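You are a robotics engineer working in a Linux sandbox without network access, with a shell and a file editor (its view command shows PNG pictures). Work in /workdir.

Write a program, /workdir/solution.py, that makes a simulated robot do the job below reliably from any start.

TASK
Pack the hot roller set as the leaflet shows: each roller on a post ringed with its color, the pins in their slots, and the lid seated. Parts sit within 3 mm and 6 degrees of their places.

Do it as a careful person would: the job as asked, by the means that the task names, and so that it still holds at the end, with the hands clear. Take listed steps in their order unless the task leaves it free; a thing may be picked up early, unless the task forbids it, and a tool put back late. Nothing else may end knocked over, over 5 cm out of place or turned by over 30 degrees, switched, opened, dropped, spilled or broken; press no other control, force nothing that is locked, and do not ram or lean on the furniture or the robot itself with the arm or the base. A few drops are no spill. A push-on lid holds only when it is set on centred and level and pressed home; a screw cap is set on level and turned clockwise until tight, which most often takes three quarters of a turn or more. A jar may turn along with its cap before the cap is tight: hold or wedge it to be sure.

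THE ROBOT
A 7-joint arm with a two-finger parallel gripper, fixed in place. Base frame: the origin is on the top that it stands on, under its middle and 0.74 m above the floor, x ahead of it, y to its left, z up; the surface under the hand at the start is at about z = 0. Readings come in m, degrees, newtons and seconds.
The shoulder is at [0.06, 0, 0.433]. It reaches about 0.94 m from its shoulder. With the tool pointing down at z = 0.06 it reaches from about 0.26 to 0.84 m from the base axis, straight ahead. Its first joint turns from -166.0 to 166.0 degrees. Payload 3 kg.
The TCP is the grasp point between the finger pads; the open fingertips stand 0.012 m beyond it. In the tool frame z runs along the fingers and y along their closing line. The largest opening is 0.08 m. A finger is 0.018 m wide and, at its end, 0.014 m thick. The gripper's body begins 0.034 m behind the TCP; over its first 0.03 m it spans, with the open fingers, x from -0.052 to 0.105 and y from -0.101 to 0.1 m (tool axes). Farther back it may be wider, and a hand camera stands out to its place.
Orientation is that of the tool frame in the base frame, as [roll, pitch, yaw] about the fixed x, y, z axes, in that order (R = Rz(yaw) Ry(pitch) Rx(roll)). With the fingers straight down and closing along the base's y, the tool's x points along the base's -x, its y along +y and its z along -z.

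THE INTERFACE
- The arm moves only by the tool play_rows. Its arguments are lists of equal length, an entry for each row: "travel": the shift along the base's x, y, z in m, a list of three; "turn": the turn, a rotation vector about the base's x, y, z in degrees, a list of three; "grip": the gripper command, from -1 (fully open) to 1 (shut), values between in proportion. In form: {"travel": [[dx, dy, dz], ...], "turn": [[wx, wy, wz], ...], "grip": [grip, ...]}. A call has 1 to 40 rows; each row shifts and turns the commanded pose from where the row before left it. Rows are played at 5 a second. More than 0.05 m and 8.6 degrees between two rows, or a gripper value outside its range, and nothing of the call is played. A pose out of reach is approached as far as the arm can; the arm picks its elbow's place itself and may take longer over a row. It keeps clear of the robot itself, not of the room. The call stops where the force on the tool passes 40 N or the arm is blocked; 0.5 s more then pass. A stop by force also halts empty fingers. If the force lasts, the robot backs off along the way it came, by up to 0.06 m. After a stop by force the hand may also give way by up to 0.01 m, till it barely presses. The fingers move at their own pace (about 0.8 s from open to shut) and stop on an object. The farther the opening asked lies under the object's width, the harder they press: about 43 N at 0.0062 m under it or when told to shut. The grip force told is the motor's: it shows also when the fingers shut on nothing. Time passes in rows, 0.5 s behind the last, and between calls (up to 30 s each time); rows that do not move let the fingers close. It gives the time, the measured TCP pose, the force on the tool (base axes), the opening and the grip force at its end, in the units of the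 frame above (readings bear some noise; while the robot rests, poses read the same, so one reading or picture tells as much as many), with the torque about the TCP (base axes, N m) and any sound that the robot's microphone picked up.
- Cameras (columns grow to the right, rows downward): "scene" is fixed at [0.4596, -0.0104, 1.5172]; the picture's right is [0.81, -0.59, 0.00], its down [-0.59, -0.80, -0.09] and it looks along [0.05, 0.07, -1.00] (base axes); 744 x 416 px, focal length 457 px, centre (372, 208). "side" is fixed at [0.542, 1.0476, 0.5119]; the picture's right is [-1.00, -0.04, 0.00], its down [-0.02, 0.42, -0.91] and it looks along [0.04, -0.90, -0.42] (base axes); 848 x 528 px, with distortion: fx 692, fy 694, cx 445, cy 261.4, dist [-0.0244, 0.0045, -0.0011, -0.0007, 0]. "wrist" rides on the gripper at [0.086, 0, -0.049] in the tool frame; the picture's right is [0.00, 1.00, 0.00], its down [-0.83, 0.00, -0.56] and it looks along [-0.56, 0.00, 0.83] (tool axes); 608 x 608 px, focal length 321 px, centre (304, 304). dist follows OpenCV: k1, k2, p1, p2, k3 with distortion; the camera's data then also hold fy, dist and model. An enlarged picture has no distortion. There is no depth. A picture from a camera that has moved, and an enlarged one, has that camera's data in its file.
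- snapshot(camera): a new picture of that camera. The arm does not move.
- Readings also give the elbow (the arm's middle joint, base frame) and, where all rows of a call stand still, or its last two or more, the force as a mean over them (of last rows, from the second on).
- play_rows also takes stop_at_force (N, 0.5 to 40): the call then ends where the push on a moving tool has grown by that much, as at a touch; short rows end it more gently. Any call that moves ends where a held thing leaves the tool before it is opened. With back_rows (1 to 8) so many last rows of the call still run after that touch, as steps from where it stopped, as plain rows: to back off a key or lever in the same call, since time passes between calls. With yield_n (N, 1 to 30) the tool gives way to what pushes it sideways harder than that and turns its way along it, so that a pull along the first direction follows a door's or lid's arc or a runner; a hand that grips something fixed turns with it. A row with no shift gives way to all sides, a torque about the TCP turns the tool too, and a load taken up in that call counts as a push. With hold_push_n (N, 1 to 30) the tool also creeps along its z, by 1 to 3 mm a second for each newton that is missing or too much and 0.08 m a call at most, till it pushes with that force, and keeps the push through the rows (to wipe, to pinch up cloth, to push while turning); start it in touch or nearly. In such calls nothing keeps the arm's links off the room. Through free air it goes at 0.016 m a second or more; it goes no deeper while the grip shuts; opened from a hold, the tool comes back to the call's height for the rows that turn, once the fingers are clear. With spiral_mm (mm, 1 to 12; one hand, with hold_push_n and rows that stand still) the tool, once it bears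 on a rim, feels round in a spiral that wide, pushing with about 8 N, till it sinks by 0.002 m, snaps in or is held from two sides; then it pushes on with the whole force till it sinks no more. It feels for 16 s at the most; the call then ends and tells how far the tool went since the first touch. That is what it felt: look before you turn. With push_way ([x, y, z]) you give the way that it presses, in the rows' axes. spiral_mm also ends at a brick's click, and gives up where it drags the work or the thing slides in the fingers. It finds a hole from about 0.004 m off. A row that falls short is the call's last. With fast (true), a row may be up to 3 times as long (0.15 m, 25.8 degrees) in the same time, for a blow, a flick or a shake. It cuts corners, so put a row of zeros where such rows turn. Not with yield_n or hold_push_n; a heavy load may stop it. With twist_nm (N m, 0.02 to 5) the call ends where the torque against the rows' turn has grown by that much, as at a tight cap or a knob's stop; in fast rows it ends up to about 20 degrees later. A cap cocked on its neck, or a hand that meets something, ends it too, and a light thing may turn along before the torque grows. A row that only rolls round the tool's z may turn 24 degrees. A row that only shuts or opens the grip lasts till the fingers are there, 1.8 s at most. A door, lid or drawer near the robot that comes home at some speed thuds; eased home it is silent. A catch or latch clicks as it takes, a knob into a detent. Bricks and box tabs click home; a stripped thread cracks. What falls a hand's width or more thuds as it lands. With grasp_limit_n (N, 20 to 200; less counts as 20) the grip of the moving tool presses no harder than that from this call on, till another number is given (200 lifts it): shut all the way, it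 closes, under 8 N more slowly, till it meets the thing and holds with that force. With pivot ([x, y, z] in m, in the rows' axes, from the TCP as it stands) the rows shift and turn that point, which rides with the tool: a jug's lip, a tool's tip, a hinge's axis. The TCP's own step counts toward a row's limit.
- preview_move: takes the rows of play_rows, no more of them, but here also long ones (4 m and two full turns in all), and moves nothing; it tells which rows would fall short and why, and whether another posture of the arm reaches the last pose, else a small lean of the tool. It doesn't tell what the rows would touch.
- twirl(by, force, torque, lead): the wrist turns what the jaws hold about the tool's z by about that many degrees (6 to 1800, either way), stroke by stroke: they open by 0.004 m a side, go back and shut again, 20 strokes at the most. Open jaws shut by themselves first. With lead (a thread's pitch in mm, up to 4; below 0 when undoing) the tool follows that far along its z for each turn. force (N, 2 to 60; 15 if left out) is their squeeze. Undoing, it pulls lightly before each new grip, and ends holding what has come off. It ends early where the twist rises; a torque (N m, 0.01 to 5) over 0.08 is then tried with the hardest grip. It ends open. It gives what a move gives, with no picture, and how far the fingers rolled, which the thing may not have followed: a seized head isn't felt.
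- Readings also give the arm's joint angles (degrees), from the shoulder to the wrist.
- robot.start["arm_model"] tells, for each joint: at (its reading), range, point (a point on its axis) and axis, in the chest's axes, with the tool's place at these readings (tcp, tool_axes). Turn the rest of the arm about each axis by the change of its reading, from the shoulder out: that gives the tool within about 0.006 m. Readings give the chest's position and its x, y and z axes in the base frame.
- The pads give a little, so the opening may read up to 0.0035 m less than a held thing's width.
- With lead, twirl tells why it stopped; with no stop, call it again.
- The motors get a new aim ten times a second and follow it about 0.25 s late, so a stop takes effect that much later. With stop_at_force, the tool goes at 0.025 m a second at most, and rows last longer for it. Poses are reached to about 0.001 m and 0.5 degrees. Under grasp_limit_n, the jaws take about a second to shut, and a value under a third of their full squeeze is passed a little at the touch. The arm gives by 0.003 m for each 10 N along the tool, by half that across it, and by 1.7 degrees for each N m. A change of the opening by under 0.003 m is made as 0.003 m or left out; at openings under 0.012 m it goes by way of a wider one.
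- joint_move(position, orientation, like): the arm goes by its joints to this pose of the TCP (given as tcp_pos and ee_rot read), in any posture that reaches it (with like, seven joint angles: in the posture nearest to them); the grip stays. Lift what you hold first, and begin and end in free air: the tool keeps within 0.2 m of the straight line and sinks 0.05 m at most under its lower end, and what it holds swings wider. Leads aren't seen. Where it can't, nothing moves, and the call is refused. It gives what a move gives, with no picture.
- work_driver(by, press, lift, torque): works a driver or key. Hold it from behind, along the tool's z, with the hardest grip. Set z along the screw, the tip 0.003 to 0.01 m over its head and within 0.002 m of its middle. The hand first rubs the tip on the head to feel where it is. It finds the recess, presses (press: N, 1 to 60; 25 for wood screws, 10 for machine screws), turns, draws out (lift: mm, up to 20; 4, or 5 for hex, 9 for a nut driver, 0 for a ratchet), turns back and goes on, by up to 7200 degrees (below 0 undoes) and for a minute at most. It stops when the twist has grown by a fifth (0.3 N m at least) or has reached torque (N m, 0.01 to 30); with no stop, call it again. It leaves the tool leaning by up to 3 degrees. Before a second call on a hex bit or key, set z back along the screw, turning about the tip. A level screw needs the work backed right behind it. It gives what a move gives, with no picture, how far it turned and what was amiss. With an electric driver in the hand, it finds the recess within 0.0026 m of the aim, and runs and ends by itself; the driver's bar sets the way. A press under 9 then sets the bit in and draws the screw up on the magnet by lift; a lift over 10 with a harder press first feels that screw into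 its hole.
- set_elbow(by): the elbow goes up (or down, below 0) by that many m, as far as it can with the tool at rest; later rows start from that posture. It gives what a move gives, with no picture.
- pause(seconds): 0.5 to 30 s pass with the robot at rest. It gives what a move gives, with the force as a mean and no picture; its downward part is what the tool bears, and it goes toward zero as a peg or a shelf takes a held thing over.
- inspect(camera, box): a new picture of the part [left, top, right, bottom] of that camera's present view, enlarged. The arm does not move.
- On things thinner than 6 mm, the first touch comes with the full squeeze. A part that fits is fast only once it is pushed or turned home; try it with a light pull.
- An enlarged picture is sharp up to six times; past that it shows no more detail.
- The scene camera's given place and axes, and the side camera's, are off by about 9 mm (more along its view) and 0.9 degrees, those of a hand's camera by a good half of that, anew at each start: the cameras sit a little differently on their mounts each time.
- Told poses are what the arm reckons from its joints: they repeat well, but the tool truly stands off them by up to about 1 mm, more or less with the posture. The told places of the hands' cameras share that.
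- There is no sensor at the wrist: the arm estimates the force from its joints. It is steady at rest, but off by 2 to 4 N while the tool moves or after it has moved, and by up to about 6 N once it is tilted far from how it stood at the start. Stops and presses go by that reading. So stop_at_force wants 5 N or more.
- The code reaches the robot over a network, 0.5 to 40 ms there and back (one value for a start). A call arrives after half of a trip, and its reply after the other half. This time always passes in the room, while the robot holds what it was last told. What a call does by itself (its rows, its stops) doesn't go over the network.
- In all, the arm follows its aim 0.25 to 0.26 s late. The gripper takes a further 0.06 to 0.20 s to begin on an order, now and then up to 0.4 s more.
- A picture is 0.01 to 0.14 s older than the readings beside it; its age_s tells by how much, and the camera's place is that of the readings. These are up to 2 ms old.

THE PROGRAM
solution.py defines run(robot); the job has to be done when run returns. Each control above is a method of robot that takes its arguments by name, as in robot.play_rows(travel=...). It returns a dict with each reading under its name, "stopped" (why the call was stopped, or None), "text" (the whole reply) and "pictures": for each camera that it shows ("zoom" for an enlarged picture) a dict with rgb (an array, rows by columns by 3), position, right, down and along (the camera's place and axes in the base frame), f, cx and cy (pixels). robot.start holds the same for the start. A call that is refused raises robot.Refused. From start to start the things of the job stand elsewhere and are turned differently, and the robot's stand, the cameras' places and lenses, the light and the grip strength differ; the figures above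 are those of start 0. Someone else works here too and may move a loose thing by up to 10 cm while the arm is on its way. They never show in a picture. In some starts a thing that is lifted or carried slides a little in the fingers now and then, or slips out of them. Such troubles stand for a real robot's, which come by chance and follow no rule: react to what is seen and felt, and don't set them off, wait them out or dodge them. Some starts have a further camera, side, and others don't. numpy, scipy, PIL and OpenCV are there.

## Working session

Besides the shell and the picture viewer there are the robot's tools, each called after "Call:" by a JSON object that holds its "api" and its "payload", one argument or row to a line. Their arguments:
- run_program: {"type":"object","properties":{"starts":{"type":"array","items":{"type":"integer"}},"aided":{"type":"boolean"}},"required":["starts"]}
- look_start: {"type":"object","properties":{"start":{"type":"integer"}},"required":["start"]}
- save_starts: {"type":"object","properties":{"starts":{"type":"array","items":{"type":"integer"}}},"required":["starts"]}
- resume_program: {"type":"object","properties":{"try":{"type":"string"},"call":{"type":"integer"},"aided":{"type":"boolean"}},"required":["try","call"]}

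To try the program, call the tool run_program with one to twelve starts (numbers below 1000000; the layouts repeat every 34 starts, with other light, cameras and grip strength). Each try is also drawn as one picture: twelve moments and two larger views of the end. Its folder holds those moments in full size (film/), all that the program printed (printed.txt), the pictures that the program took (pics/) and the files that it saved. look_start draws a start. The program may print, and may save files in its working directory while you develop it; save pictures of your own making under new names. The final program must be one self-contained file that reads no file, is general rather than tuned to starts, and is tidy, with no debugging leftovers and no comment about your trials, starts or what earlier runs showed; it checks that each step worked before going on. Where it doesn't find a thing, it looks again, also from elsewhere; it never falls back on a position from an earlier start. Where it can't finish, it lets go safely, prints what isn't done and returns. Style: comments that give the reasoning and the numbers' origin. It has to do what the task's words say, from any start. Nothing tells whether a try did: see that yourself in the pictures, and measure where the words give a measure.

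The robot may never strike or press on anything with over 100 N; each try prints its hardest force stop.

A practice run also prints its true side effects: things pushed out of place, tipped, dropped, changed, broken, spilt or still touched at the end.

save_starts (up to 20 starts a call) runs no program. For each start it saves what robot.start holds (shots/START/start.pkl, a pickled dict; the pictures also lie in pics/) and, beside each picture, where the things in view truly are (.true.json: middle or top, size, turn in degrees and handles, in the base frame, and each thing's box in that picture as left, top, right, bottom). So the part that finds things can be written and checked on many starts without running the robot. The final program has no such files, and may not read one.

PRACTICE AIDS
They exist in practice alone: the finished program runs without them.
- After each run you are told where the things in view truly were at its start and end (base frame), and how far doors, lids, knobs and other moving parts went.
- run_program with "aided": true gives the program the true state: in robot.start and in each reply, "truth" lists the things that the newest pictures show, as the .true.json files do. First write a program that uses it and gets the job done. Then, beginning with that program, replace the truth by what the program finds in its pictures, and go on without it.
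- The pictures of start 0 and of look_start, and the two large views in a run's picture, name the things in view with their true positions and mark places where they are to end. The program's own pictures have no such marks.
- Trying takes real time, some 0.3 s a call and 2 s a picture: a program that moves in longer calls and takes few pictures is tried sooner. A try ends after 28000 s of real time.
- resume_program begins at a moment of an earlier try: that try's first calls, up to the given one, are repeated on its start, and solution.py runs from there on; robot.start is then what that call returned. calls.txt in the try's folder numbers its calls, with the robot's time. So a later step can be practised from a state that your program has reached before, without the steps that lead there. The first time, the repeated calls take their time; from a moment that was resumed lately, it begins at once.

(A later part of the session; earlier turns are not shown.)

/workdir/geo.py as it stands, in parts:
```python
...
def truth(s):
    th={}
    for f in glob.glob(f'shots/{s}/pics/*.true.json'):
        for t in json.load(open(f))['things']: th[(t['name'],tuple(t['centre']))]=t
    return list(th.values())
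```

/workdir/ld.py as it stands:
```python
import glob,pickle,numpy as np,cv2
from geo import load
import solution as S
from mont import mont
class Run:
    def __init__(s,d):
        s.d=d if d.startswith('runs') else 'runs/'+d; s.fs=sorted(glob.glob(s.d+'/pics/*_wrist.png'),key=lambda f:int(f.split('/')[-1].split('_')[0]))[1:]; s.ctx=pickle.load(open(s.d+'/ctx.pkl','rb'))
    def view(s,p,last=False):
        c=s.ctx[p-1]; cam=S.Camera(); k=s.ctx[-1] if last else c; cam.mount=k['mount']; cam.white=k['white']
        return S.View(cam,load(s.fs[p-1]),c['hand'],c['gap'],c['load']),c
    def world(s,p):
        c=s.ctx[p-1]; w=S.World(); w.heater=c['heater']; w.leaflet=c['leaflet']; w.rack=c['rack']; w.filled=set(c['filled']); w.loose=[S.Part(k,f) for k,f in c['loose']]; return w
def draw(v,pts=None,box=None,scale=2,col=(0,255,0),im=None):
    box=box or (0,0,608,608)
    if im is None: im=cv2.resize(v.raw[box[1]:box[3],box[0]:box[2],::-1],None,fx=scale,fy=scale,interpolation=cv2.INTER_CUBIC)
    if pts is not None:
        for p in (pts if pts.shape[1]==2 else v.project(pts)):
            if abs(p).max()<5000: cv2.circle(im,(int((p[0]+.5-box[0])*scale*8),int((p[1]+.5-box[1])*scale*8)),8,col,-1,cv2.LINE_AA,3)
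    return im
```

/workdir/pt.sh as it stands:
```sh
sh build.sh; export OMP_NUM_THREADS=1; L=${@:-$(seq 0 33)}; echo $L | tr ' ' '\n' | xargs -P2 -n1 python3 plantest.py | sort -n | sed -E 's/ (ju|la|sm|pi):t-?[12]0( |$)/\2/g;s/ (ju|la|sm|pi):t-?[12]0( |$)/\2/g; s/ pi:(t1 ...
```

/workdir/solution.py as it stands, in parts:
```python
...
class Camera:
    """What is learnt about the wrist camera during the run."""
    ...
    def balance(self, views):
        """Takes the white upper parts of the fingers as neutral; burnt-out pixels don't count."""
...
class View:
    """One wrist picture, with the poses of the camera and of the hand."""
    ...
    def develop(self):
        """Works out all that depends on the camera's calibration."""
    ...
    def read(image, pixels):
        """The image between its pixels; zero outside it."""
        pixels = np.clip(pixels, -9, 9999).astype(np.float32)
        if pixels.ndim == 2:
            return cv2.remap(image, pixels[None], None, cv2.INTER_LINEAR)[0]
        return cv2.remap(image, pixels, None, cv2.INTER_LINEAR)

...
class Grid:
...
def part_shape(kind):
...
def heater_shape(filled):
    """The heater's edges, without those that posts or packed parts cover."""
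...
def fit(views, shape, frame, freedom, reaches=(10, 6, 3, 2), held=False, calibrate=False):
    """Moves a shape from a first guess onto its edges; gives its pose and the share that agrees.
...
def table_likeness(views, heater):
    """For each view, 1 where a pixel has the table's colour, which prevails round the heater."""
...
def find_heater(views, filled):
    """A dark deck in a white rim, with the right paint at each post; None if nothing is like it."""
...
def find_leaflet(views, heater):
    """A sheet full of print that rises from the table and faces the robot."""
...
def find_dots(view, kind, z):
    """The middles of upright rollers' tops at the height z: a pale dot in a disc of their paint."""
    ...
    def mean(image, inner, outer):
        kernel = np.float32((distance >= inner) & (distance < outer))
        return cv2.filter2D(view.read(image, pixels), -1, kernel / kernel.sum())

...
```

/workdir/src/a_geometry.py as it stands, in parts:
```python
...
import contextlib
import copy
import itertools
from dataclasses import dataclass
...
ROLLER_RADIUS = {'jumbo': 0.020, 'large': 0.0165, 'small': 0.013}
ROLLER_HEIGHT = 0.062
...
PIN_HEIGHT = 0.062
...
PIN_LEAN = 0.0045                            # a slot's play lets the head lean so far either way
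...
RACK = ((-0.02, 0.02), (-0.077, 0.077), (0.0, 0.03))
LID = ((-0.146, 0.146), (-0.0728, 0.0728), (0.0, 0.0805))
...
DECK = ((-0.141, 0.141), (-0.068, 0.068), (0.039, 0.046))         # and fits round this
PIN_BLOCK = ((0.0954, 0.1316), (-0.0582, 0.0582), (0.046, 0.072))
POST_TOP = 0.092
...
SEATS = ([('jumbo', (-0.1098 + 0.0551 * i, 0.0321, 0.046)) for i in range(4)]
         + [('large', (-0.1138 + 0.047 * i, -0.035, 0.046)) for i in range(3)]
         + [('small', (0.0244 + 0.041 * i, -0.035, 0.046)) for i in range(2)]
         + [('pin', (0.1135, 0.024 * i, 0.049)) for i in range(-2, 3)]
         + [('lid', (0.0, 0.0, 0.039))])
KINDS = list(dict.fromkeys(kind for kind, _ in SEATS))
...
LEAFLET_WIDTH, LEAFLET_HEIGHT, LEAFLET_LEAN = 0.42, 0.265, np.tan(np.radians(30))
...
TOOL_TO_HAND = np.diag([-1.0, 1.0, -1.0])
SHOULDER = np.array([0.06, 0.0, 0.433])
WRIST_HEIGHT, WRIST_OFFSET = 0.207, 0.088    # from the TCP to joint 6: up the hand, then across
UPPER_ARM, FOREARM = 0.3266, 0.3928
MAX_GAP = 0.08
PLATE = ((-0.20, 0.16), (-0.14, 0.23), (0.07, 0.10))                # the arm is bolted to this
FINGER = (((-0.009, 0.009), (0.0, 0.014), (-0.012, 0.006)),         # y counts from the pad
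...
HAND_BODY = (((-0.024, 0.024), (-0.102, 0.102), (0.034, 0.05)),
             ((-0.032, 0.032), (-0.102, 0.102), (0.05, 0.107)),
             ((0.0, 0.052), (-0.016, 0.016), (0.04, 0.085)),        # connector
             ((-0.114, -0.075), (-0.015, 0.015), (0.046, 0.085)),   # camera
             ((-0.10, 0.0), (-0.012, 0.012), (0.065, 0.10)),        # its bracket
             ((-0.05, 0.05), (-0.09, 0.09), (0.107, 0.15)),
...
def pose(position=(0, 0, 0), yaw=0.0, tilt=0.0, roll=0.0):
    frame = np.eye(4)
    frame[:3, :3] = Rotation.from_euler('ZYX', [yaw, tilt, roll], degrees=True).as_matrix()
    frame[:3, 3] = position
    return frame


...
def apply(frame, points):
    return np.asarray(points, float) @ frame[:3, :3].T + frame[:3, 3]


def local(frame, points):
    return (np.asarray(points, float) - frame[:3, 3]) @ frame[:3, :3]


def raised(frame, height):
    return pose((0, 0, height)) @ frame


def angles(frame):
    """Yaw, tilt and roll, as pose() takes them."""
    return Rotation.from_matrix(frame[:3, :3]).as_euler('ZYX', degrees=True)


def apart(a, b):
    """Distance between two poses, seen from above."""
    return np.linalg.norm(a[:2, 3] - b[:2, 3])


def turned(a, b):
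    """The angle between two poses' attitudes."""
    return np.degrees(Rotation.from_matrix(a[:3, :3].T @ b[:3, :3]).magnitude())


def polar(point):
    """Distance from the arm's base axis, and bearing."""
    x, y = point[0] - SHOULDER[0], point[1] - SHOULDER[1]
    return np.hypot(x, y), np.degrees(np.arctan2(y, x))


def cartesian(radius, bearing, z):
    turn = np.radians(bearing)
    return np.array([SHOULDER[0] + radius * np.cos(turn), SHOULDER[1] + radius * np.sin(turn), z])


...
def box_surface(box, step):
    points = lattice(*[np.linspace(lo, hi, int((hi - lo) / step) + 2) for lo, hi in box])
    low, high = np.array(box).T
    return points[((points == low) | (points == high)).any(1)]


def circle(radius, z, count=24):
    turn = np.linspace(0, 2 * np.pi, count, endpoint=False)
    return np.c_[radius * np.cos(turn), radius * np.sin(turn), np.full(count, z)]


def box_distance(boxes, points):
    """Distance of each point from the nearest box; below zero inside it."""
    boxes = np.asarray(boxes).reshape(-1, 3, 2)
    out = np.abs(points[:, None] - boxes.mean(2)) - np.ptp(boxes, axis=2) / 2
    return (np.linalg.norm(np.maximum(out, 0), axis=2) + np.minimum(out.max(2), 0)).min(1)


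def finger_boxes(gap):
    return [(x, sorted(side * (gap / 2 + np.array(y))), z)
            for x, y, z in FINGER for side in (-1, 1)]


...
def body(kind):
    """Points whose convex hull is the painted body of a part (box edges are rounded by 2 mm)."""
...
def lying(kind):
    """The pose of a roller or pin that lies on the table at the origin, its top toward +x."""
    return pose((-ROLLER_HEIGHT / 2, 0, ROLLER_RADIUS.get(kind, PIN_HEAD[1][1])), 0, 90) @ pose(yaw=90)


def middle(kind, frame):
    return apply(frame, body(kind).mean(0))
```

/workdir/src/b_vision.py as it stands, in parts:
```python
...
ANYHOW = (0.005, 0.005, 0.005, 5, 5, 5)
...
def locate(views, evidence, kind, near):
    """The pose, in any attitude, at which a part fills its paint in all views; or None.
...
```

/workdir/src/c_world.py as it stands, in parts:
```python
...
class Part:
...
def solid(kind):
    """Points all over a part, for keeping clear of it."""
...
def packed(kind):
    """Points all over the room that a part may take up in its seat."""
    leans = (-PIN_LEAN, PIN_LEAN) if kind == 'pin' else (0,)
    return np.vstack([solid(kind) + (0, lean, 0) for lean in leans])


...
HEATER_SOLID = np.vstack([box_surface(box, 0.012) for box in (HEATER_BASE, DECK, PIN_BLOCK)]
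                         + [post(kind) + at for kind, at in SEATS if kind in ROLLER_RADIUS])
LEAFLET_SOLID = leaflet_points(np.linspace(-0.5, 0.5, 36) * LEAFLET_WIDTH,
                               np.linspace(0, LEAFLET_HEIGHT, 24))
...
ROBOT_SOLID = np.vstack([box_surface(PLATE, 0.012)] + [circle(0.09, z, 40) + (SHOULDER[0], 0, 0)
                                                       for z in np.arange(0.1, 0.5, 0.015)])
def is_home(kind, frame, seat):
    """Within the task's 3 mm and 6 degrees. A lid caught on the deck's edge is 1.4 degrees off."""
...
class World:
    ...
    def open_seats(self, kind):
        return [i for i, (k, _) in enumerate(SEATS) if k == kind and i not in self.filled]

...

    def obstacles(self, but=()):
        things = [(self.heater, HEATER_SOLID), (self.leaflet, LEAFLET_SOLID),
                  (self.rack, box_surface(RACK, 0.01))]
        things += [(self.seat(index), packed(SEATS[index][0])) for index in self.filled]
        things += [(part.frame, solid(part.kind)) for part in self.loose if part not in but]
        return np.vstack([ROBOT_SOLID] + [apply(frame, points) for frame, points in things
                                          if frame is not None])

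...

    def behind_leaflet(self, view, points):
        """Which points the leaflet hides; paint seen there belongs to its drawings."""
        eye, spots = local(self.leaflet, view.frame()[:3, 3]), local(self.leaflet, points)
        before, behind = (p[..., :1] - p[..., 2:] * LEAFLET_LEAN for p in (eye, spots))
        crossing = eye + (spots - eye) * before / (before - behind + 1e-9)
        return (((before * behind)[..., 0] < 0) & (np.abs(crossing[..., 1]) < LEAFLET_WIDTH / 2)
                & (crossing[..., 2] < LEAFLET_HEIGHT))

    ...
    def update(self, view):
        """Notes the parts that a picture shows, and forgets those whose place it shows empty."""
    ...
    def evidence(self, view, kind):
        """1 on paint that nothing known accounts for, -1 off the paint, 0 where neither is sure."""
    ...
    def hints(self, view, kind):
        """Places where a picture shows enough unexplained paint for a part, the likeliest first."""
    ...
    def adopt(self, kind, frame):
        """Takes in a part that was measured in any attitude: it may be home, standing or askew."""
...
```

View /tmp/m.png

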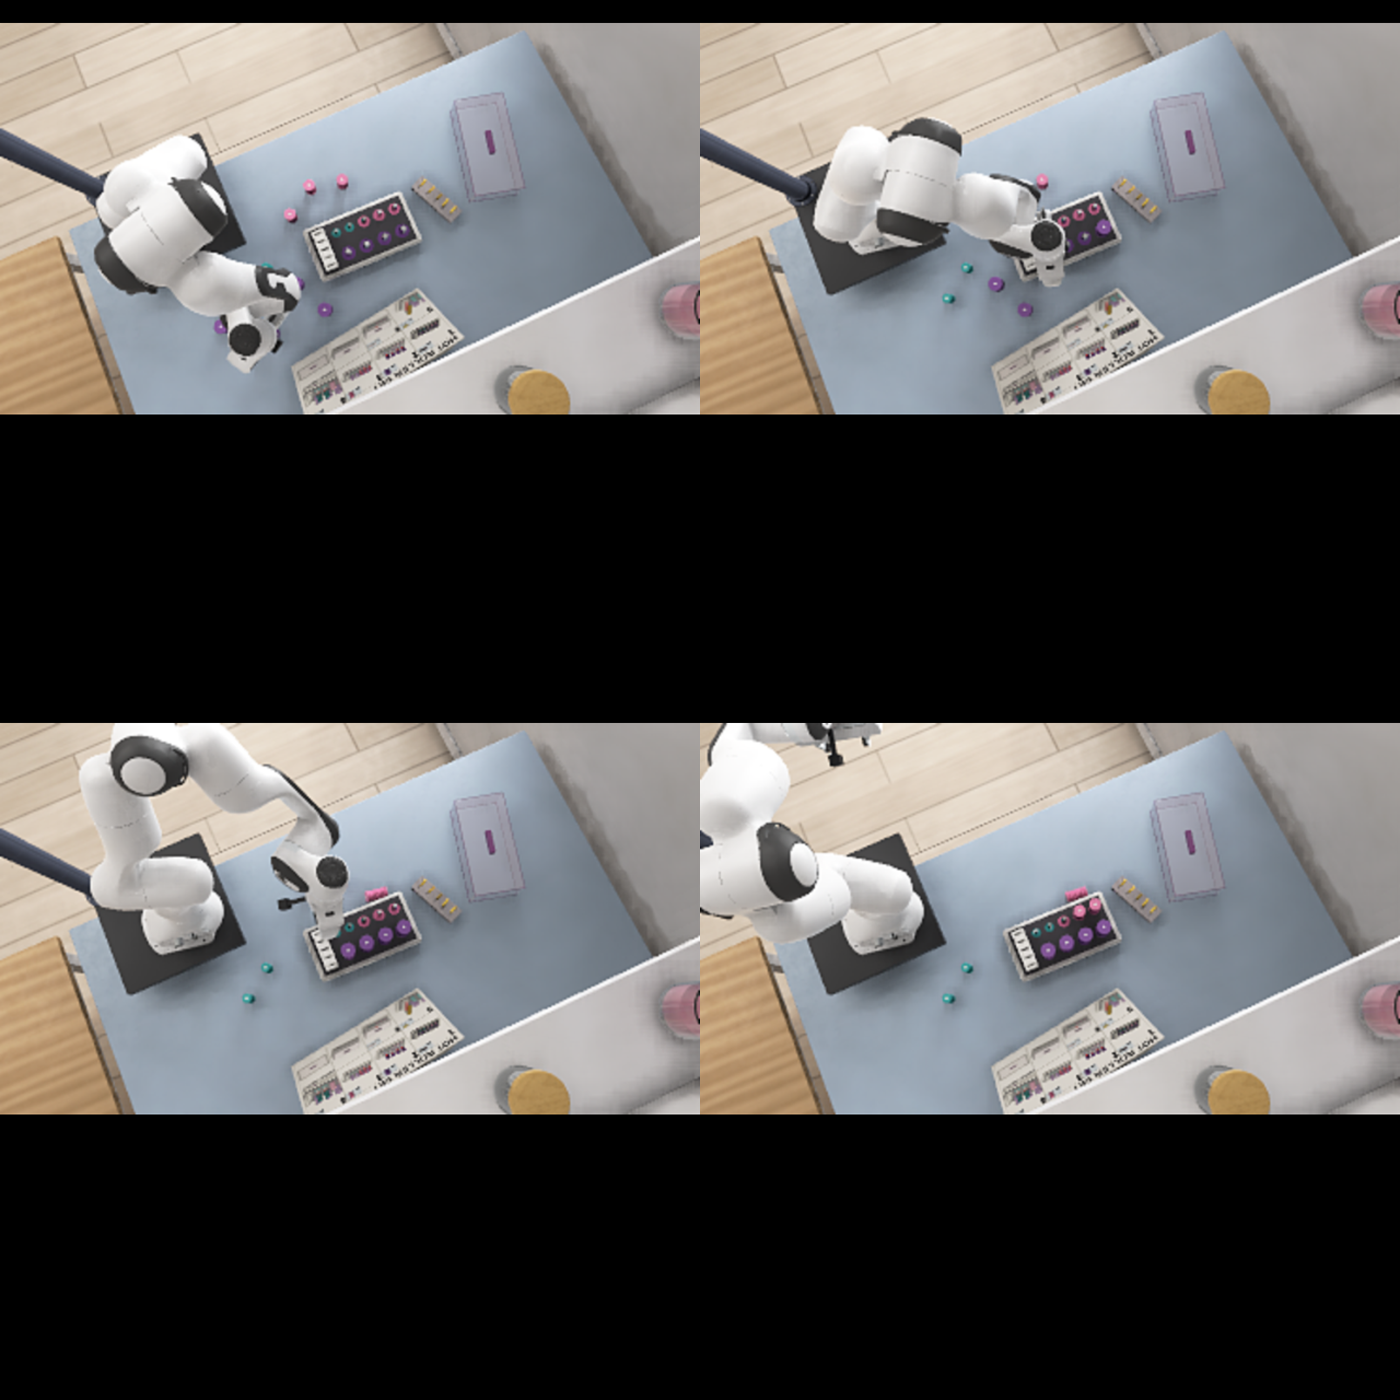

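```bash
cd /workdir && cat > src/d_motion.py <<'E'
# ---------------------------------------------------------------------------------------------
# Where the hand can go

HOVER = 0.06             # above a grip: the camera sees the part there, clear of the fingertips
CRUISE = 0.12            # nothing loose is higher than 0.111, so hand and load travel above this
INNER = 0.33             # at this radius the hand can turn freely beside the arm's foot
WRIST_TURN = (-105, 195)                     # hand's yaw less its bearing: joint 7, with a margin
TOUCH = 10               # N: well over the force reading's drift of 2 to 4 N


def wrist_turn(hand):
    """The hand's yaw less its bearing, counted without a jump inside the range of joint 7."""
    return (angles(hand)[0] - polar(hand[:3, 3])[1] + 135) % 360 - 135


def backed_off(hand, distance):
    """As nearly straight above as the hand can go while its pads stay in their planes."""
    up = (0, 0, 1) - hand[2, 1] * hand[:3, 1]
    return pose(distance * up / np.linalg.norm(up)) @ hand


def arm_line(hand):
    """Joint 7, joint 6, the forearm's end and the raised elbow; None if out of reach."""
    up = hand[:3, 2]
    top = hand[:3, 3] + WRIST_HEIGHT * up
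    across = (SHOULDER - top) - (SHOULDER - top) @ up * up
    across /= np.linalg.norm(across) + 1e-9
    wrist = top + WRIST_OFFSET * across
    span = np.linalg.norm(wrist - SHOULDER)
    turn = (np.degrees(np.arctan2(across @ hand[:3, 1], -across @ hand[:3, 0])) + 135) % 360 - 135
    # Joint 4 folds the arm to a span of 0.2 at the least.
    if not (0.215 < span < UPPER_ARM + FOREARM - 0.0015 and WRIST_TURN[0] <= turn <= WRIST_TURN[1]):
        return None
    line = (wrist - SHOULDER) / span
    along = (UPPER_ARM ** 2 - FOREARM ** 2 + span ** 2) / (2 * span)
    rise = np.array([0, 0, 1]) - line[2] * line
    rise *= np.sqrt(UPPER_ARM ** 2 - along ** 2) / np.linalg.norm(rise)
    return top, wrist, wrist + FOREARM_BEND * np.cross(across, up), SHOULDER + along * line + rise


class Bulk:
    """The room that the hand takes up at some opening, and its load if it has one."""

    def __init__(self, gap, kind=None, held=None):
        self.groups = [(np.eye(4), np.array(finger_boxes(gap) + list(HAND_BODY), float))]
        if held is not None:
            points = solid(kind)
            self.groups.append((held, np.stack([points.min(0), points.max(0)], 1)[None]))

    def lowest(self, hand):
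        return min((apply(hand @ frame, boxes.mean(2))[:, 2]
                    - np.ptp(boxes, axis=2) / 2 @ np.abs((hand @ frame)[2, :3])).min()
                   for frame, boxes in self.groups)

    def lifted(self, hand, floor):
        """The pose straight above at which nothing hangs lower than floor."""
        return raised(hand, max(0, floor - self.lowest(hand)))

    def distance(self, hand, points):
        """From the nearest of these points, up to 0.03."""
        room = 0.03
        for frame, boxes in self.groups:
            spots = local(hand @ frame, points)
            near = (spots > boxes[..., 0].min(0) - room) & (spots < boxes[..., 1].max(0) + room)
            room = box_distance(boxes, spots[near.all(1)]).min(initial=room)
        return room

    def clearance(self, hand, obstacles):
        """The least room round hand, load and forearm, up to 0.03; -1 if out of reach."""
        line = arm_line(hand)
        if line is None:
            return -1.0
        lowest = self.lowest(hand)
        room = min(lowest, self.distance(hand, obstacles[obstacles[:, 2] > lowest - 0.03]))
        links = np.vstack([np.linspace(*line[:2], 3), np.linspace(*line[2:], 10)])
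        underside = links[:, 2].min() - LINK_RADIUS
        high = obstacles[obstacles[:, 2] > underside - 0.03]
        high = high[polar(high.T)[0] > 0.2]  # the arm keeps its links clear of its own foot
        return min(room, underside, cdist(links, high).min(initial=1) - LINK_RADIUS)


def leg(start, goal):
    """Poses from start to goal, a row apart, on a straight line that bends round the arm's foot.

    A straight line between two places on the table can't meet a wall, as an arc could.
    """
    def coordinates(hand):
        return np.array([*polar(hand[:3, 3]), hand[2, 3], wrist_turn(hand), *angles(hand)[1:]])

    first, last = coordinates(start), coordinates(goal)
    share = np.linspace(0, 1, 200)
    radius, bearing, z, turn, tilt, roll = (first + np.outer(share, last - first)).T
    sweep = np.radians(np.clip(abs(last[1] - first[1]), 0.01, 170))
    chord = first[0] * last[0] * np.sin(sweep) / (first[0] * np.sin(share * sweep)
                                                  + last[0] * np.sin((1 - share) * sweep))
    radius = np.maximum(chord, np.interp(share, (0, 1), np.minimum((first[0], last[0]), INNER)))
    places = cartesian(radius, bearing, z).T
    turns = np.c_[bearing + turn, tilt, roll]
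    # A row may be 0.05 m and 8.6 degrees long; these steps stay well under that.
    effort = np.maximum(np.linalg.norm(np.diff(places, axis=0), axis=1) / 0.035,
                        np.abs(np.diff(turns, axis=0)).sum(1) / 7.5) + 1e-9
    effort = np.append(0, np.cumsum(effort))
    stations = np.linspace(0, effort[-1], int(effort[-1]) + 2)[1:]
    rows = np.stack([np.interp(stations, effort, column) for column in np.c_[places, turns].T], 1)
    return [pose(row[:3], *row[3:]) for row in rows]


def routes(start, goal, bulk, obstacles):
    """Ways from start to goal with room for the hand and its load, the most direct first.

    Each rises straight up, crosses over at some height and radius, and comes straight down.
    """
    def crossing(hand, height, outer, upright):
        via = bulk.lifted(pose(hand[:3, 3], angles(hand)[0]) if upright else hand, height)
        radius, bearing = polar(via[:3, 3])
        via[:3, 3] = cartesian(np.clip(radius, INNER * (outer < 1), outer), bearing, via[2, 3])
        return via

    def through(*stops):
        return [hand for a, b in zip(stops, stops[1:]) if not np.allclose(a, b, atol=1e-5)
                for hand in leg(a, b)]

    if apart(start, goal) < 0.02 and turned(start, goal) < 12:
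        yield leg(start, goal)
    # Beside the arm's foot there may be no room to rise; a steep hand may have to right itself.
    for floor, upright in itertools.product((CRUISE, 0), (False, True)):
        first, last = bulk.lifted(start, floor), bulk.lifted(goal, floor)
        ends = min(bulk.clearance(hand, obstacles) for hand in (first, last))
        needed = np.clip(ends - 0.003, -0.002, 0.012)
        for rise, outer in itertools.product((0.015, 0.06, 0.11, 0.17), (1, 0.65, 0.5, INNER)):
            across = through(first, crossing(start, CRUISE + rise, outer, upright),
                             crossing(goal, CRUISE + rise, outer, upright), last)
            if all(bulk.clearance(hand, obstacles) >= needed for hand in across):
                yield through(start, first) + across + through(last, goal) + [goal]


class Setback(Exception):
    """A step went wrong in a way that another look and another try may mend."""


class Arm:
    """The robot's controls, in poses of the hand."""

    SQUEEZE = 30         # N: firm for parts of a few grams, and shuts the jaws gently

    def __init__(self, robot):
        self.robot, self.reading = robot, robot.start
        self.grip = 1 - 2 * min(self.gap / MAX_GAP, 1)
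        self.wary = False                    # after a bump: every move is slow and ends at a touch

    @property
    def hand(self):
        frame = pose(self.reading['tcp_pos'], *self.reading['ee_rot'][::-1])
        frame[:3, :3] = frame[:3, :3] @ TOOL_TO_HAND
        return frame

    @property
    def gap(self):
        return self.reading['finger_gap']

    def rows(self, path):
        steps = list(zip([self.hand] + path, path))
        turns = Rotation.from_matrix([b[:3, :3] @ a[:3, :3].T for a, b in steps])
        return {'travel': [(b[:3, 3] - a[:3, 3]).tolist() for a, b in steps],
                'turn': turns.as_rotvec(degrees=True).tolist(), 'grip': [self.grip] * len(steps)}

    def can_follow(self, path):
        outline = path[::-1][::len(path) // 39 + 1][::-1]
        try:
            return 'would fall short' not in self.robot.preview_move(**self.rows(outline))
        except self.robot.Refused:           # longer than a preview may be
            return False

    def follow(self, path, guarded=False):
        """Plays a path, and a row at rest so that the readings settle; gives why it stopped."""
        limit = {'stop_at_force': TOUCH if guarded else 2 * TOUCH} if guarded or self.wary else {}
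        rows = self.rows(path + path[-1:])
        for first in range(0, len(path) + 1, 40):
            piece = {name: values[first:first + 40] for name, values in rows.items()}
            self.reading = self.robot.play_rows(**piece, **limit)
            if self.reading['stopped']:
                return self.reading['stopped']
        return None

    def move(self, goal, guarded=False):
        return self.follow(leg(self.hand, goal), guarded)

    def set_gap(self, gap):
        self.grip = 1 - 2 * min(gap / MAX_GAP, 1)
        self.reading = self.robot.play_rows(travel=[[0, 0, 0]], turn=[[0, 0, 0]], grip=[self.grip],
                                            grasp_limit_n=self.SQUEEZE)

    def wait(self, seconds):
        self.reading = self.robot.pause(seconds=seconds)

    def raise_elbow(self):
        """The elbow sags sideways on long swings; the reach is reckoned with it up."""
        line = arm_line(self.hand)
        sag = 0 if line is None else float(line[-1][2] - self.reading['elbow'][2])
        if sag > 0.012:
            self.reading = self.robot.set_elbow(by=sag)


E
cat > src/e_plan.py <<'E'
# ---------------------------------------------------------------------------------------------
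# Choosing grips

@dataclass(eq=False)
class Grasp:
    grip: np.ndarray     # the hand's pose in the part's frame
    width: float
    cost: float          # weighed against millimetres of clearance
    slack: float = 0.008                     # how much wider than the part the fingers come down

    @property
    def approach_gap(self):
        return min(self.width + self.slack, MAX_GAP)

    @property
    def release_gap(self):                   # under 0.012 the jaws would open wider first
        return max(self.width + 0.006, 0.0125)


TILTS = (0, 10, -10, 20, -20, 30, -30, 40, -40, 50)      # about the closing line: pads stay flat


def tip_depth(tilt):
    """How far the fingertips' lowest corner lies under the TCP."""
    return 0.012 * np.cos(np.radians(tilt)) + 0.009 * abs(np.sin(np.radians(tilt)))


def top_grasps(kind):
    """Ways to hold a part from its top."""
    found = []
    for tilt in TILTS:
        if kind == 'lid':
            # The fingertips stay 5 mm over the lid's top, across the handle or end to end. A grip
            # off the middle wins a few millimetres of reach.
            x, z = 0.005 * np.sin(np.radians(tilt)), LID[2][1] + 0.005 + tip_depth(tilt)
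            holds = [(x + shift, z, 0, 0.016, abs(shift) * 333) for shift in (0, 0.015, -0.015)]
            holds += [(x, z, 90, 0.068, 3), (x + 0.004 * np.sign(tilt), z, 90, 0.068, 6)]
        elif kind == 'pin':
            # Across the head, which sets a leaning pin straight; nearly shut where pins are close.
            holds = [(0, PIN_HEIGHT, 0, 0.006, 0), (0, PIN_HEIGHT, 0, 0.006, 3, 0.0035)]
        else:
            holds = [(0, ROLLER_HEIGHT - depth, 0, 2 * ROLLER_RADIUS[kind], cost)
                     for depth, cost in ((0.012, 0), (0.004, 2))]
        found += [Grasp(pose(yaw=yaw) @ pose((x, 0, z), 0, tilt), width, cost + abs(tilt) / 5, *more)
                  for x, z, yaw, width, cost, *more in holds]
    if kind == 'lid':                        # the lid is wide enough to meet a leaning hand
        top = box_surface(LID, 0.01)
        found = [grasp for grasp in found if Bulk(grasp.width).distance(grasp.grip, top) > 0.0015]
    return found


def side_grasps(kind):
    """Ways to hold a roller or pin that lies on the table, the fingertips 1.5 mm above that.

    A hand that leans by 45 degrees toward the part's top can set it upright by leaning as far the
    other way. The other grips serve to lay it down again, better turned or more in the open.
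    """
    radius = ROLLER_RADIUS.get(kind, 0)
    if kind == 'pin':
        holds = [(0.054, yaw, 0.023) for yaw in (0, 180)]
    else:
        holds = [(spot, yaw, 2 * radius) for spot in (0.058, 0.05, 0.031, 0.004) for yaw in (0, 180)]
        holds += [(ROLLER_HEIGHT / 2, yaw, ROLLER_HEIGHT) for yaw in (90, -90)]     # end to end
    found = []
    for (spot, yaw, width), tilt in itertools.product(holds, (0, 15, -25, 30, 45)):
        hand = pose((spot - ROLLER_HEIGHT / 2, 0, max(radius, tip_depth(tilt) + 0.0015)), yaw, tilt)
        if kind == 'pin':                    # only the fingertips' lowest corner reaches its head
            hand = pose((spot - ROLLER_HEIGHT / 2 - apply(hand, (0.009 * np.sign(tilt), 0, -0.012))[0],
                         0, 0)) @ hand
        found.append(Grasp(np.linalg.inv(lying(kind)) @ hand, width,
                           2 + abs(tilt) / 15 + 100 * abs(spot - 0.045), 0.012))
    return found


def grasps(part):
    return top_grasps(part.kind) + (side_grasps(part.kind)
                                    if part.askew and part.kind != 'lid' else [])


def symmetries(kind, step=15):
    return [pose(yaw=yaw) for yaw in range(0, 360, step if kind in ROLLER_RADIUS else 180)]


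def nearest_hand(frame, kind, grip, like):
    """Of the hand's poses that hold a part at frame with this grip, the one most like another."""
    return max((frame @ turn @ grip for turn in symmetries(kind, 1)),
               key=lambda hand: np.trace(hand[:3, :3].T @ like[:3, :3]))


def hand_options(frame, kind, grasp, gap, obstacles, drops=(0,)):
    """(merit, hand pose, drop) for each way to hold a part at frame that leaves room, best first.

    drop is how far above that pose the part has to be let go for the hand to keep clear.
    """
    bulk = Bulk(gap)
    obstacles = obstacles[np.linalg.norm(obstacles[:, :2] - frame[:2, 3], axis=1) < 0.45]
    # A part on the heater has to pass over its neighbours.
    foot = apply(frame, solid(kind))[:, 2].min()
    rise = max(HOVER, CRUISE - foot) if foot > 0.02 else HOVER
    options = []
    for hand in (frame @ turn @ grasp.grip for turn in symmetries(kind)):
        # The hand comes from above: it leans by 70 degrees at most, and by 35 along its pads.
        if hand[2, 2] < 0.34 or abs(hand[2, 1]) > 0.57:
            continue
        above = bulk.clearance(raised(hand, rise), obstacles)
        for drop in drops if above > 0.001 else ():
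            room = min(above, bulk.clearance(raised(hand, drop), obstacles))
            if room > 0.001:
                merit = (1000 * min(room, 0.008) - 300 * drop - 10 * abs(hand[2, 1])
                         - abs(wrist_turn(hand) - 20) / 100)
                options.append((merit, hand, drop))
            if room > min(0.006, above - 1e-6):
                break
    return sorted(options, key=lambda option: -option[0])


# ---------------------------------------------------------------------------------------------
# Choosing the next move

# How far a part is into its seat when it is home. Two fifths of that are enough to guide it, so a
# roller or a pin may be let go early where the hand has no room.
ENGAGEMENT = dict.fromkeys(ROLLER_RADIUS, POST_TOP - DECK[2][1])
ENGAGEMENT.update(pin=PIN_BLOCK[2][1] - 0.049, lid=DECK[2][1] - DECK[2][0])


@dataclass
class Plan:
    part: Part
    seat: int                                # None: the part is only moved, for a better grip
    grasp: Grasp
    pick: np.ndarray                         # poses of the hand
    place: np.ndarray
    drop: float
    merit: float

    @property
    def stays_in_rack(self):
        return self.seat is None and self.part.kind == 'pin' and not self.part.askew


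class Planner:
    def __init__(self, world, arm):
        self.world, self.arm = world, arm
        self.table = []                      # (view, where it shows the bare table)
        self.mishaps = []                    # poses of the hand in plans that went wrong
        self.verdicts = {}                   # the robot's answers on poses of the hand
        self.may_shift_rack = True

    def picks(self, part, choices, obstacles=None):
        obstacles = self.world.obstacles(but=[part]) if obstacles is None else obstacles
        return {grasp: hand_options(part.frame, part.kind, grasp, grasp.approach_gap, obstacles)
                for grasp in choices}

    def places(self, kind, frame, choices, obstacles, drops=(0,)):
        # A pin next door may be brushed as the fingers open: it is loose in its slot.
        return {grasp: hand_options(frame, kind, grasp, grasp.width if kind == 'pin'
                                    else grasp.release_gap, obstacles, drops) for grasp in choices}

    @staticmethod
    def combine(part, seat, picks, places):
        """Plans that take a part up and put it down with one and the same grip."""
        return [Plan(part, seat, grasp, pick, place, drop, up + down - grasp.cost)
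                for grasp in picks for up, pick, _ in picks[grasp][:3]
                for down, place, drop in places[grasp][:3]]

    def reaches(self, hand):
        key = hand.round(4).tobytes()
        if key not in self.verdicts:
            high = raised(hand, HOVER)
            outside = high.copy()
            outside[:3, 3] = cartesian(0.45, polar(hand[:3, 3])[1], 0.25)
            self.verdicts[key] = self.arm.can_follow(
                leg(self.arm.hand, outside) + leg(outside, high) + leg(high, hand))
        return self.verdicts[key]

    def best(self, plans):
        """The best plan that the robot's own preview passes, or None; mishaps count against it."""
        def rank(plan):
            return 5 * sum(apart(hand, old) < 0.015 and turned(hand, old) < 8 for old in self.mishaps
                           for hand in (plan.pick, plan.place)) - plan.merit

        return next((plan for plan in sorted(plans, key=rank)[:60]
                     if self.reaches(plan.pick) and self.reaches(raised(plan.place, plan.drop))), None)

    def free_spots(self, part):
        """Bare places at an easy radius where a part can be set down, the nearest first."""
        obstacles = self.world.obstacles(but=[part])
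        obstacles = obstacles[obstacles[:, 2] < 0.15]
        # A lying part needs room for a leaning hand as well.
        size = LID[0][1] if part.kind == 'lid' else 0.07 if part.askew else 0.02
        spots = [pose(cartesian(radius, bearing, 0)) for bearing in range(-90, 91, 6)
                 for radius in np.arange(0.4 if part.askew else 0.32, 0.66, 0.04)]
        for spot in sorted(spots, key=lambda spot: apart(spot, part.frame)):
            if np.linalg.norm(obstacles[:, :2] - spot[:2, 3], axis=1).min() > size + 0.035:
                ring = apply(spot, circle(size + 0.03, 0))
                seen = np.max([view.sample(image * view.clear, ring) for view, image in self.table], 0)
                if seen.mean() > 0.9 and apart(spot, part.frame) > 0.05:
                    yield spot

    def regrip(self, part, picks):
        """A plan to set a part down where the hand can take it better: upright, if that can be."""
        kind, obstacles = part.kind, self.world.obstacles(but=[part])
        picks = {grasp: options for grasp, options in picks.items() if options}
        spots = list(itertools.islice(self.free_spots(part), 0, 24, 3)) if picks else []
        frames = [spot @ pose(yaw=angles(part.frame)[0]) for spot in spots if kind != 'pin']
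        # The hand will lean toward a lying part's top, which it can't do away from the arm's base.
        frames += [spot @ pose(yaw=polar(spot[:3, 3])[1] + turn) @ lying(kind)
                   for spot in spots for turn in (160, 90) if part.askew and kind != 'lid']
        plans = (self.best(self.combine(part, None, picks, self.places(kind, frame, picks, obstacles)))
                 for frame in frames)
        return next(filter(None, plans), None)

    def shift_rack(self):
        """A plan to draw the rack, by one of its pins, to where all of them have more room.

        0.035 keeps it well within the 5 cm that a thing may end from its place.
        """
        world, choices = self.world, top_grasps('pin')
        pins = world.parts('pin')
        if not self.may_shift_rack or world.rack is None or len(pins) < 5:
            return None
        others = world.obstacles(but=pins, rack=False)

        def least_room(shift):
            return min(max((options[0][0] - grasp.cost for grasp, options in self.picks(
                Part('pin', shift @ pin.frame), choices, others).items() if options), default=-99)
                for pin in pins)

        shifts = [pose(shift) for shift in circle(0.035, 0, 16)
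                  if box_distance(RACK, local(pose(shift) @ world.rack, others)).min() > 0.008]
        shift = max(shifts, key=least_room, default=pose())
        if least_room(shift) < least_room(pose()) + 2:
            return None
        # The nearer the pin is to the rack's middle, the less the rack tends to turn.
        return self.best([Plan(pin, None, grasp, pick, shift @ pick, 0,
                               merit - grasp.cost - 50 * apart(pin.frame, world.rack))
                          for pin in pins for grasp, options in self.picks(pin, choices).items()
                          for merit, pick, _ in options
                          if Bulk(grasp.approach_gap).clearance(shift @ pick, others) > 0.002])

    def part_pins(self):
        """A plan to lean a pin away from one that is too close for a finger to pass between.

        It is held by its head's ends and tipped about its foot, from one side of its slot's play
        to the other.
        """
        pins = [pin for pin in self.world.parts('pin') if not pin.askew]
        choices = [Grasp(pose(yaw=90) @ pose((0, 0, PIN_HEIGHT), 0, tilt), 0.023, abs(tilt) / 5)
                   for tilt in TILTS]
        plans = []
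        for pin, side in itertools.product(pins, (-1, 1)):
            along = [side * local(pin.frame, other.frame[:3, 3])[1] for other in pins]
            if any(-0.027 < y < -0.003 for y in along) and not any(0.003 < y < 0.033 for y in along):
                tip = pin.frame @ pose(roll=-8 * side) @ np.linalg.inv(pin.frame)
                plans += [Plan(pin, None, grasp, pick, tip @ pick, 0, merit - grasp.cost)
                          for grasp, options in self.picks(pin, choices).items()
                          for merit, pick, _ in options]
        return self.best(plans)

    def choose(self, kind):
        """The next move with a part of this kind; one that is askew comes before the others.

        Room only shrinks as the heater fills, so the part or seat with the least room goes first.
        """
        world = self.world
        parts = [part for part in world.parts(kind) if part.askew][:1] or world.parts(kind)
        choices = grasps(parts[0])
        picks = {part: self.picks(part, choices) for part in parts}
        usable = [grasp for grasp in choices if any(picks[part][grasp] for part in parts)]
        obstacles = world.obstacles(but=[part for part in parts if part.askew])
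        drops = np.linspace(0, 0.6 * ENGAGEMENT[kind], 5) if kind != 'lid' else (0,)
        places = {seat: self.places(kind, world.seat(seat), usable, obstacles, drops)
                  for seat in world.open_seats(kind)}
        plans = [plan for part in parts for seat in places for plan in self.combine(
            part, seat, {grasp: picks[part][grasp] for grasp in usable}, places[seat])]
        groups = [(part, [plan for plan in plans if plan.part is part]) for part in parts]
        if not parts[0].askew:
            groups += [(None, [plan for plan in plans if plan.seat == seat]) for seat in places]
        for part, group in sorted(groups, key=lambda entry: max(
                (plan.merit for plan in entry[1]), default=-np.inf)):
            plan = self.best(group)
            if part is not None and (part.askew or kind != 'pin'):
                plan = plan or self.regrip(part, picks[part])
            elif part is not None and (plan is None or plan.merit < 2):
                plan = self.shift_rack() or plan
            if plan is not None:
                return plan
        return self.part_pins() if kind == 'pin' else None


E
cat > src/f_job.py <<'E'
# ---------------------------------------------------------------------------------------------
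# The job

# Radius and first bearing of the rounds of pictures; each shows the table from other places.
SWEEPS = ((0.31, 90), (0.36, 105), (0.42, 90))
# Shifts along and across the pads with which a part is lowered in turn, until it goes in. Posts
# and slots take a part from 2.5 mm off.
FEELING = ((0, 0), (0.002, 0), (-0.002, 0), (0, 0.0015), (0, -0.0015),
           (0.004, 0), (-0.004, 0), (0.0065, 0), (-0.0065, 0))
PATIENCE = 16            # steps in a row that may pass without another part packed


def name(kind):
    return f'{kind} roller' if kind in ROLLER_RADIUS else kind


class Job:
    def __init__(self, robot):
        self.robot, self.arm, self.camera, self.world = robot, Arm(robot), Camera(), World()
        self.planner = Planner(self.world, self.arm)
        self.sweeps = itertools.cycle(SWEEPS)
        self.surveyed = False
        self.kind = None                     # the leaflet's step in hand
        self.carried = None                  # the plan, while its part is in the fingers
        self.doubt = None                    # a place that has to be looked at before going on

    # -- moving and looking

    @property
    def held(self):
        return None if self.carried is None else np.linalg.inv(self.carried.grasp.grip)

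    @property
    def bulk(self):
        return Bulk(self.arm.gap, self.kind, self.held)

    def route(self, goal):
        ways = routes(self.arm.hand, goal, self.bulk, self.world.obstacles())
        return next((path for path in itertools.islice(ways, 8) if self.arm.can_follow(path)), None)

    def travel(self, goal, path=None):
        path = path or self.route(goal)
        if path is None:
            raise Setback('there is no free way for the arm')
        stopped = self.arm.follow(path)
        self.check_hold(stopped)
        self.arm.wary |= bool(stopped)
        if stopped or np.linalg.norm(self.arm.hand[:3, 3] - goal[:3, 3]) > 0.005:
            raise Setback('the arm did not arrive')
        self.arm.raise_elbow()

    def go_over(self, point, height, turn=None, past=0.025):
        """Takes the camera above a point, with the wrist as near to turn as there is room for.

        The camera looks down just behind the TCP, which therefore goes a little past the point.
        """
        turn = wrist_turn(self.arm.hand) if turn is None else turn
        radius, bearing = polar(point)
        bulk, obstacles = self.bulk, self.world.obstacles()
        turns = sorted(range(-90, 181, 30), key=lambda option: abs(option - turn))
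        for rise, inward, option in itertools.product((0, 0.06, 0.12), (0, 0.08, 0.16), turns):
            hand = pose(cartesian(max(radius - inward, 0.27), bearing, height + rise),
                        bearing + option) @ pose((past, 0, 0))
            if local(hand, point)[0] > -0.08 and bulk.clearance(hand, obstacles) > 0.02:
                path = self.route(hand)
                if path is not None:
                    return self.travel(hand, path)
        raise Setback('there is no place to look from')

    def picture(self):
        load = None if self.carried is None else apply(self.held, body(self.kind))
        picture = self.robot.snapshot(camera='wrist')['pictures']['wrist']
        return View(self.camera, picture, self.arm.hand, self.arm.gap, load)

    def look(self):
        view = self.picture()
        self.world.update(view)
        return view

    def sweep(self):
        """Pictures all round, from above the leaflet's top; each shows what the last one hid."""
        radius, end = next(self.sweeps)
        bearings = range(-end, end + 1, 30)
        for bearing in bearings[::-1] if polar(self.arm.hand[:3, 3])[1] > 0 else bearings:
            self.travel(pose(cartesian(radius, bearing, 0.38), bearing, 8))
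            if self.arm.gap < MAX_GAP - 0.005:
                self.arm.set_gap(MAX_GAP)
            yield self.picture()

    # -- getting to know the table

    def survey(self):
        world = self.world
        self.arm.move(self.bulk.lifted(self.arm.hand, LEAFLET_HEIGHT + 0.1))
        views = list(self.sweep())
        self.camera.mount = np.zeros(6)
        self.camera.balance(views)
        for view in views:
            view.develop()
        world.heater = find_heater(views, world.filled)
        world.leaflet = None if world.heater is None else find_leaflet(views, world.heater)
        if world.leaflet is None:
            raise Setback('the heater or the leaflet is not to be seen')
        self.calibrate()
        for view in views:
            view.develop()
        better = find_leaflet(views, world.heater)
        world.leaflet = world.leaflet if better is None else better
        for view in views:
            world.update(view)
        self.planner.table = list(zip(views, table_likeness(views, world.heater)))
        self.surveyed = True
        for kind in KINDS:                   # a part that wasn't seen might be run into
            if world.missing(kind) > 0:
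                self.seek(kind, None)

    def calibrate(self):
        """A mount that is off makes the heater seem to move as the hand turns round it."""
        world, views = self.world, []
        for turn, along, height in ((-90, 0.05, 0.24), (0, -0.05, 0.2),
                                    (90, 0.05, 0.2), (180, -0.05, 0.24)):
            self.go_over(apply(world.heater, (along, 0, 0)), height, turn)
            views.append(self.picture())
        world.heater, share = fit(views, heater_shape(world.filled), world.heater, ON_TABLE,
                                  reaches=(14, 10, 7, 5, 3, 2, 2), calibrate=True)
        if share < 0.75:
            raise Setback('the pictures of the heater do not agree')

    def find_heater_again(self):
        world = self.world
        for turn in (0, 90, -90):
            self.go_over(world.heater[:3, 3], 0.36, turn)
            view = self.picture()
            if world.measure_heater([view]):
                return
            guess = find_heater([view], world.filled)
            if guess is not None and world.measure_heater([view], guess):
                return
        raise Setback('the heater is not where it was')

    def search(self, near):
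        """Pictures of ever more of the table: round a place, if one is given, then all over."""
        for height, turn in ((0.2, None), (0.28, 120), (0.28, 0)) if near is not None else ():
            self.go_over(near, height, turn)
            yield self.picture()
        yield from self.sweep()

    def seek(self, kind, near):
        """Looks for a part until one is found, or none is missing."""
        world, examined = self.world, []
        wanted = max(world.missing(kind) - 1, 0)
        for view in self.search(near):
            world.update(view)
            for hint in world.hints(view, kind)[:2]:
                if (world.missing(kind) > wanted
                        and sum(np.linalg.norm(hint - old) < 0.04 for old in examined) < 2):
                    examined.append(hint)
                    with contextlib.suppress(Setback):
                        self.examine(kind, hint)
            if world.missing(kind) <= wanted:
                return
        raise Setback(f'a {name(kind)} is not to be seen')

    def examine(self, kind, point):
        """Measures a part in any attitude, in slanting views from four sides."""
        world, missing, views = self.world, self.world.missing(kind), []
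        turns = (-90, 0, 90, 180)
        for turn in turns if wrist_turn(self.arm.hand) < 45 else turns[::-1]:
            self.go_over(point, 0.3 if kind == 'lid' else 0.2, turn, past=-0.05)
            views.append(self.look())
            if world.missing(kind) < missing:                # it simply stands there
                return
        world.measure_heater(views)
        frame = locate(views, [world.evidence(view, kind) for view in views], kind, point)
        if frame is not None:
            world.adopt(kind, frame)

    def verify(self, seats):
        """Looks, from here and then from other sides, until each seat is seen to hold its part."""
        world, views = self.world, []
        for turn in (None, 0, 90, 180):
            point = np.mean([world.seat(seat)[:3, 3] for seat in seats], axis=0)
            if turn is not None:             # a slanting view shows a part that sits too high
                self.go_over(point, 0.3 if len(SEATS) - 1 in seats else 0.22, turn, past=-0.05)
            views.append(self.look())
            world.measure_heater(views[-2:])
            seats = [seat for seat in seats if not world.is_seated(views, seat)]
            if not seats:
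                return
        world.filled -= set(seats)
        self.doubt = point
        raise Setback(f'a {name(SEATS[seats[0]][0])} is not seated')

    # -- one part

    def mistrust(self, part):
        """Has a part's place looked at again; one that is askew has to be measured anew."""
        self.doubt = middle(part.kind, part.frame)
        if part.askew and part in self.world.loose:
            self.world.loose.remove(part)

    def approach(self, plan):
        """Brings the open hand over the part and measures it anew; False if the plan is void."""
        world, old = self.world, plan.part
        self.arm.set_gap(plan.grasp.approach_gap)
        self.travel(backed_off(plan.pick, HOVER))
        view = self.look()
        if old.askew:                        # it has just been measured, and from four sides
            return old in world.loose
        seen = [part for part in world.parts(old.kind) if part.seen_in is view]
        part = min(seen, key=lambda part: apart(part.frame, old.frame), default=None)
        if old in world.loose:
            world.loose.remove(old)
        if part is None or apart(part.frame, old.frame) > 0.01:
            if world.missing(old.kind) > 0:
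                self.mistrust(old)
            return False
        pick = nearest_hand(part.frame, part.kind, plan.grasp.grip, plan.pick)
        if turned(pick, plan.pick) > 8 or self.bulk.clearance(pick, world.obstacles([part])) < 0:
            return False
        if plan.stays_in_rack:
            plan.place = pose(pick[:3, 3] - plan.pick[:3, 3]) @ plan.place
        plan.part, plan.pick = part, pick
        return True

    def grip(self, plan):
        arm, part = self.arm, plan.part
        arm.move(backed_off(plan.pick, HOVER - 0.01))
        arm.move(plan.pick, guarded=True)
        if np.linalg.norm(arm.hand[:3, 3] - plan.pick[:3, 3]) < 0.003:
            arm.set_gap(0)
            if abs(arm.gap - plan.grasp.width) < 0.004:      # the pads give by up to 0.0035
                return
            arm.set_gap(max(arm.gap + 0.006, plan.grasp.approach_gap))
        arm.move(backed_off(plan.pick, HOVER), guarded=True)
        self.mistrust(part)
        raise Setback(f'the fingers did not get hold of the {name(part.kind)}')

    def check_hold(self, stopped=None):
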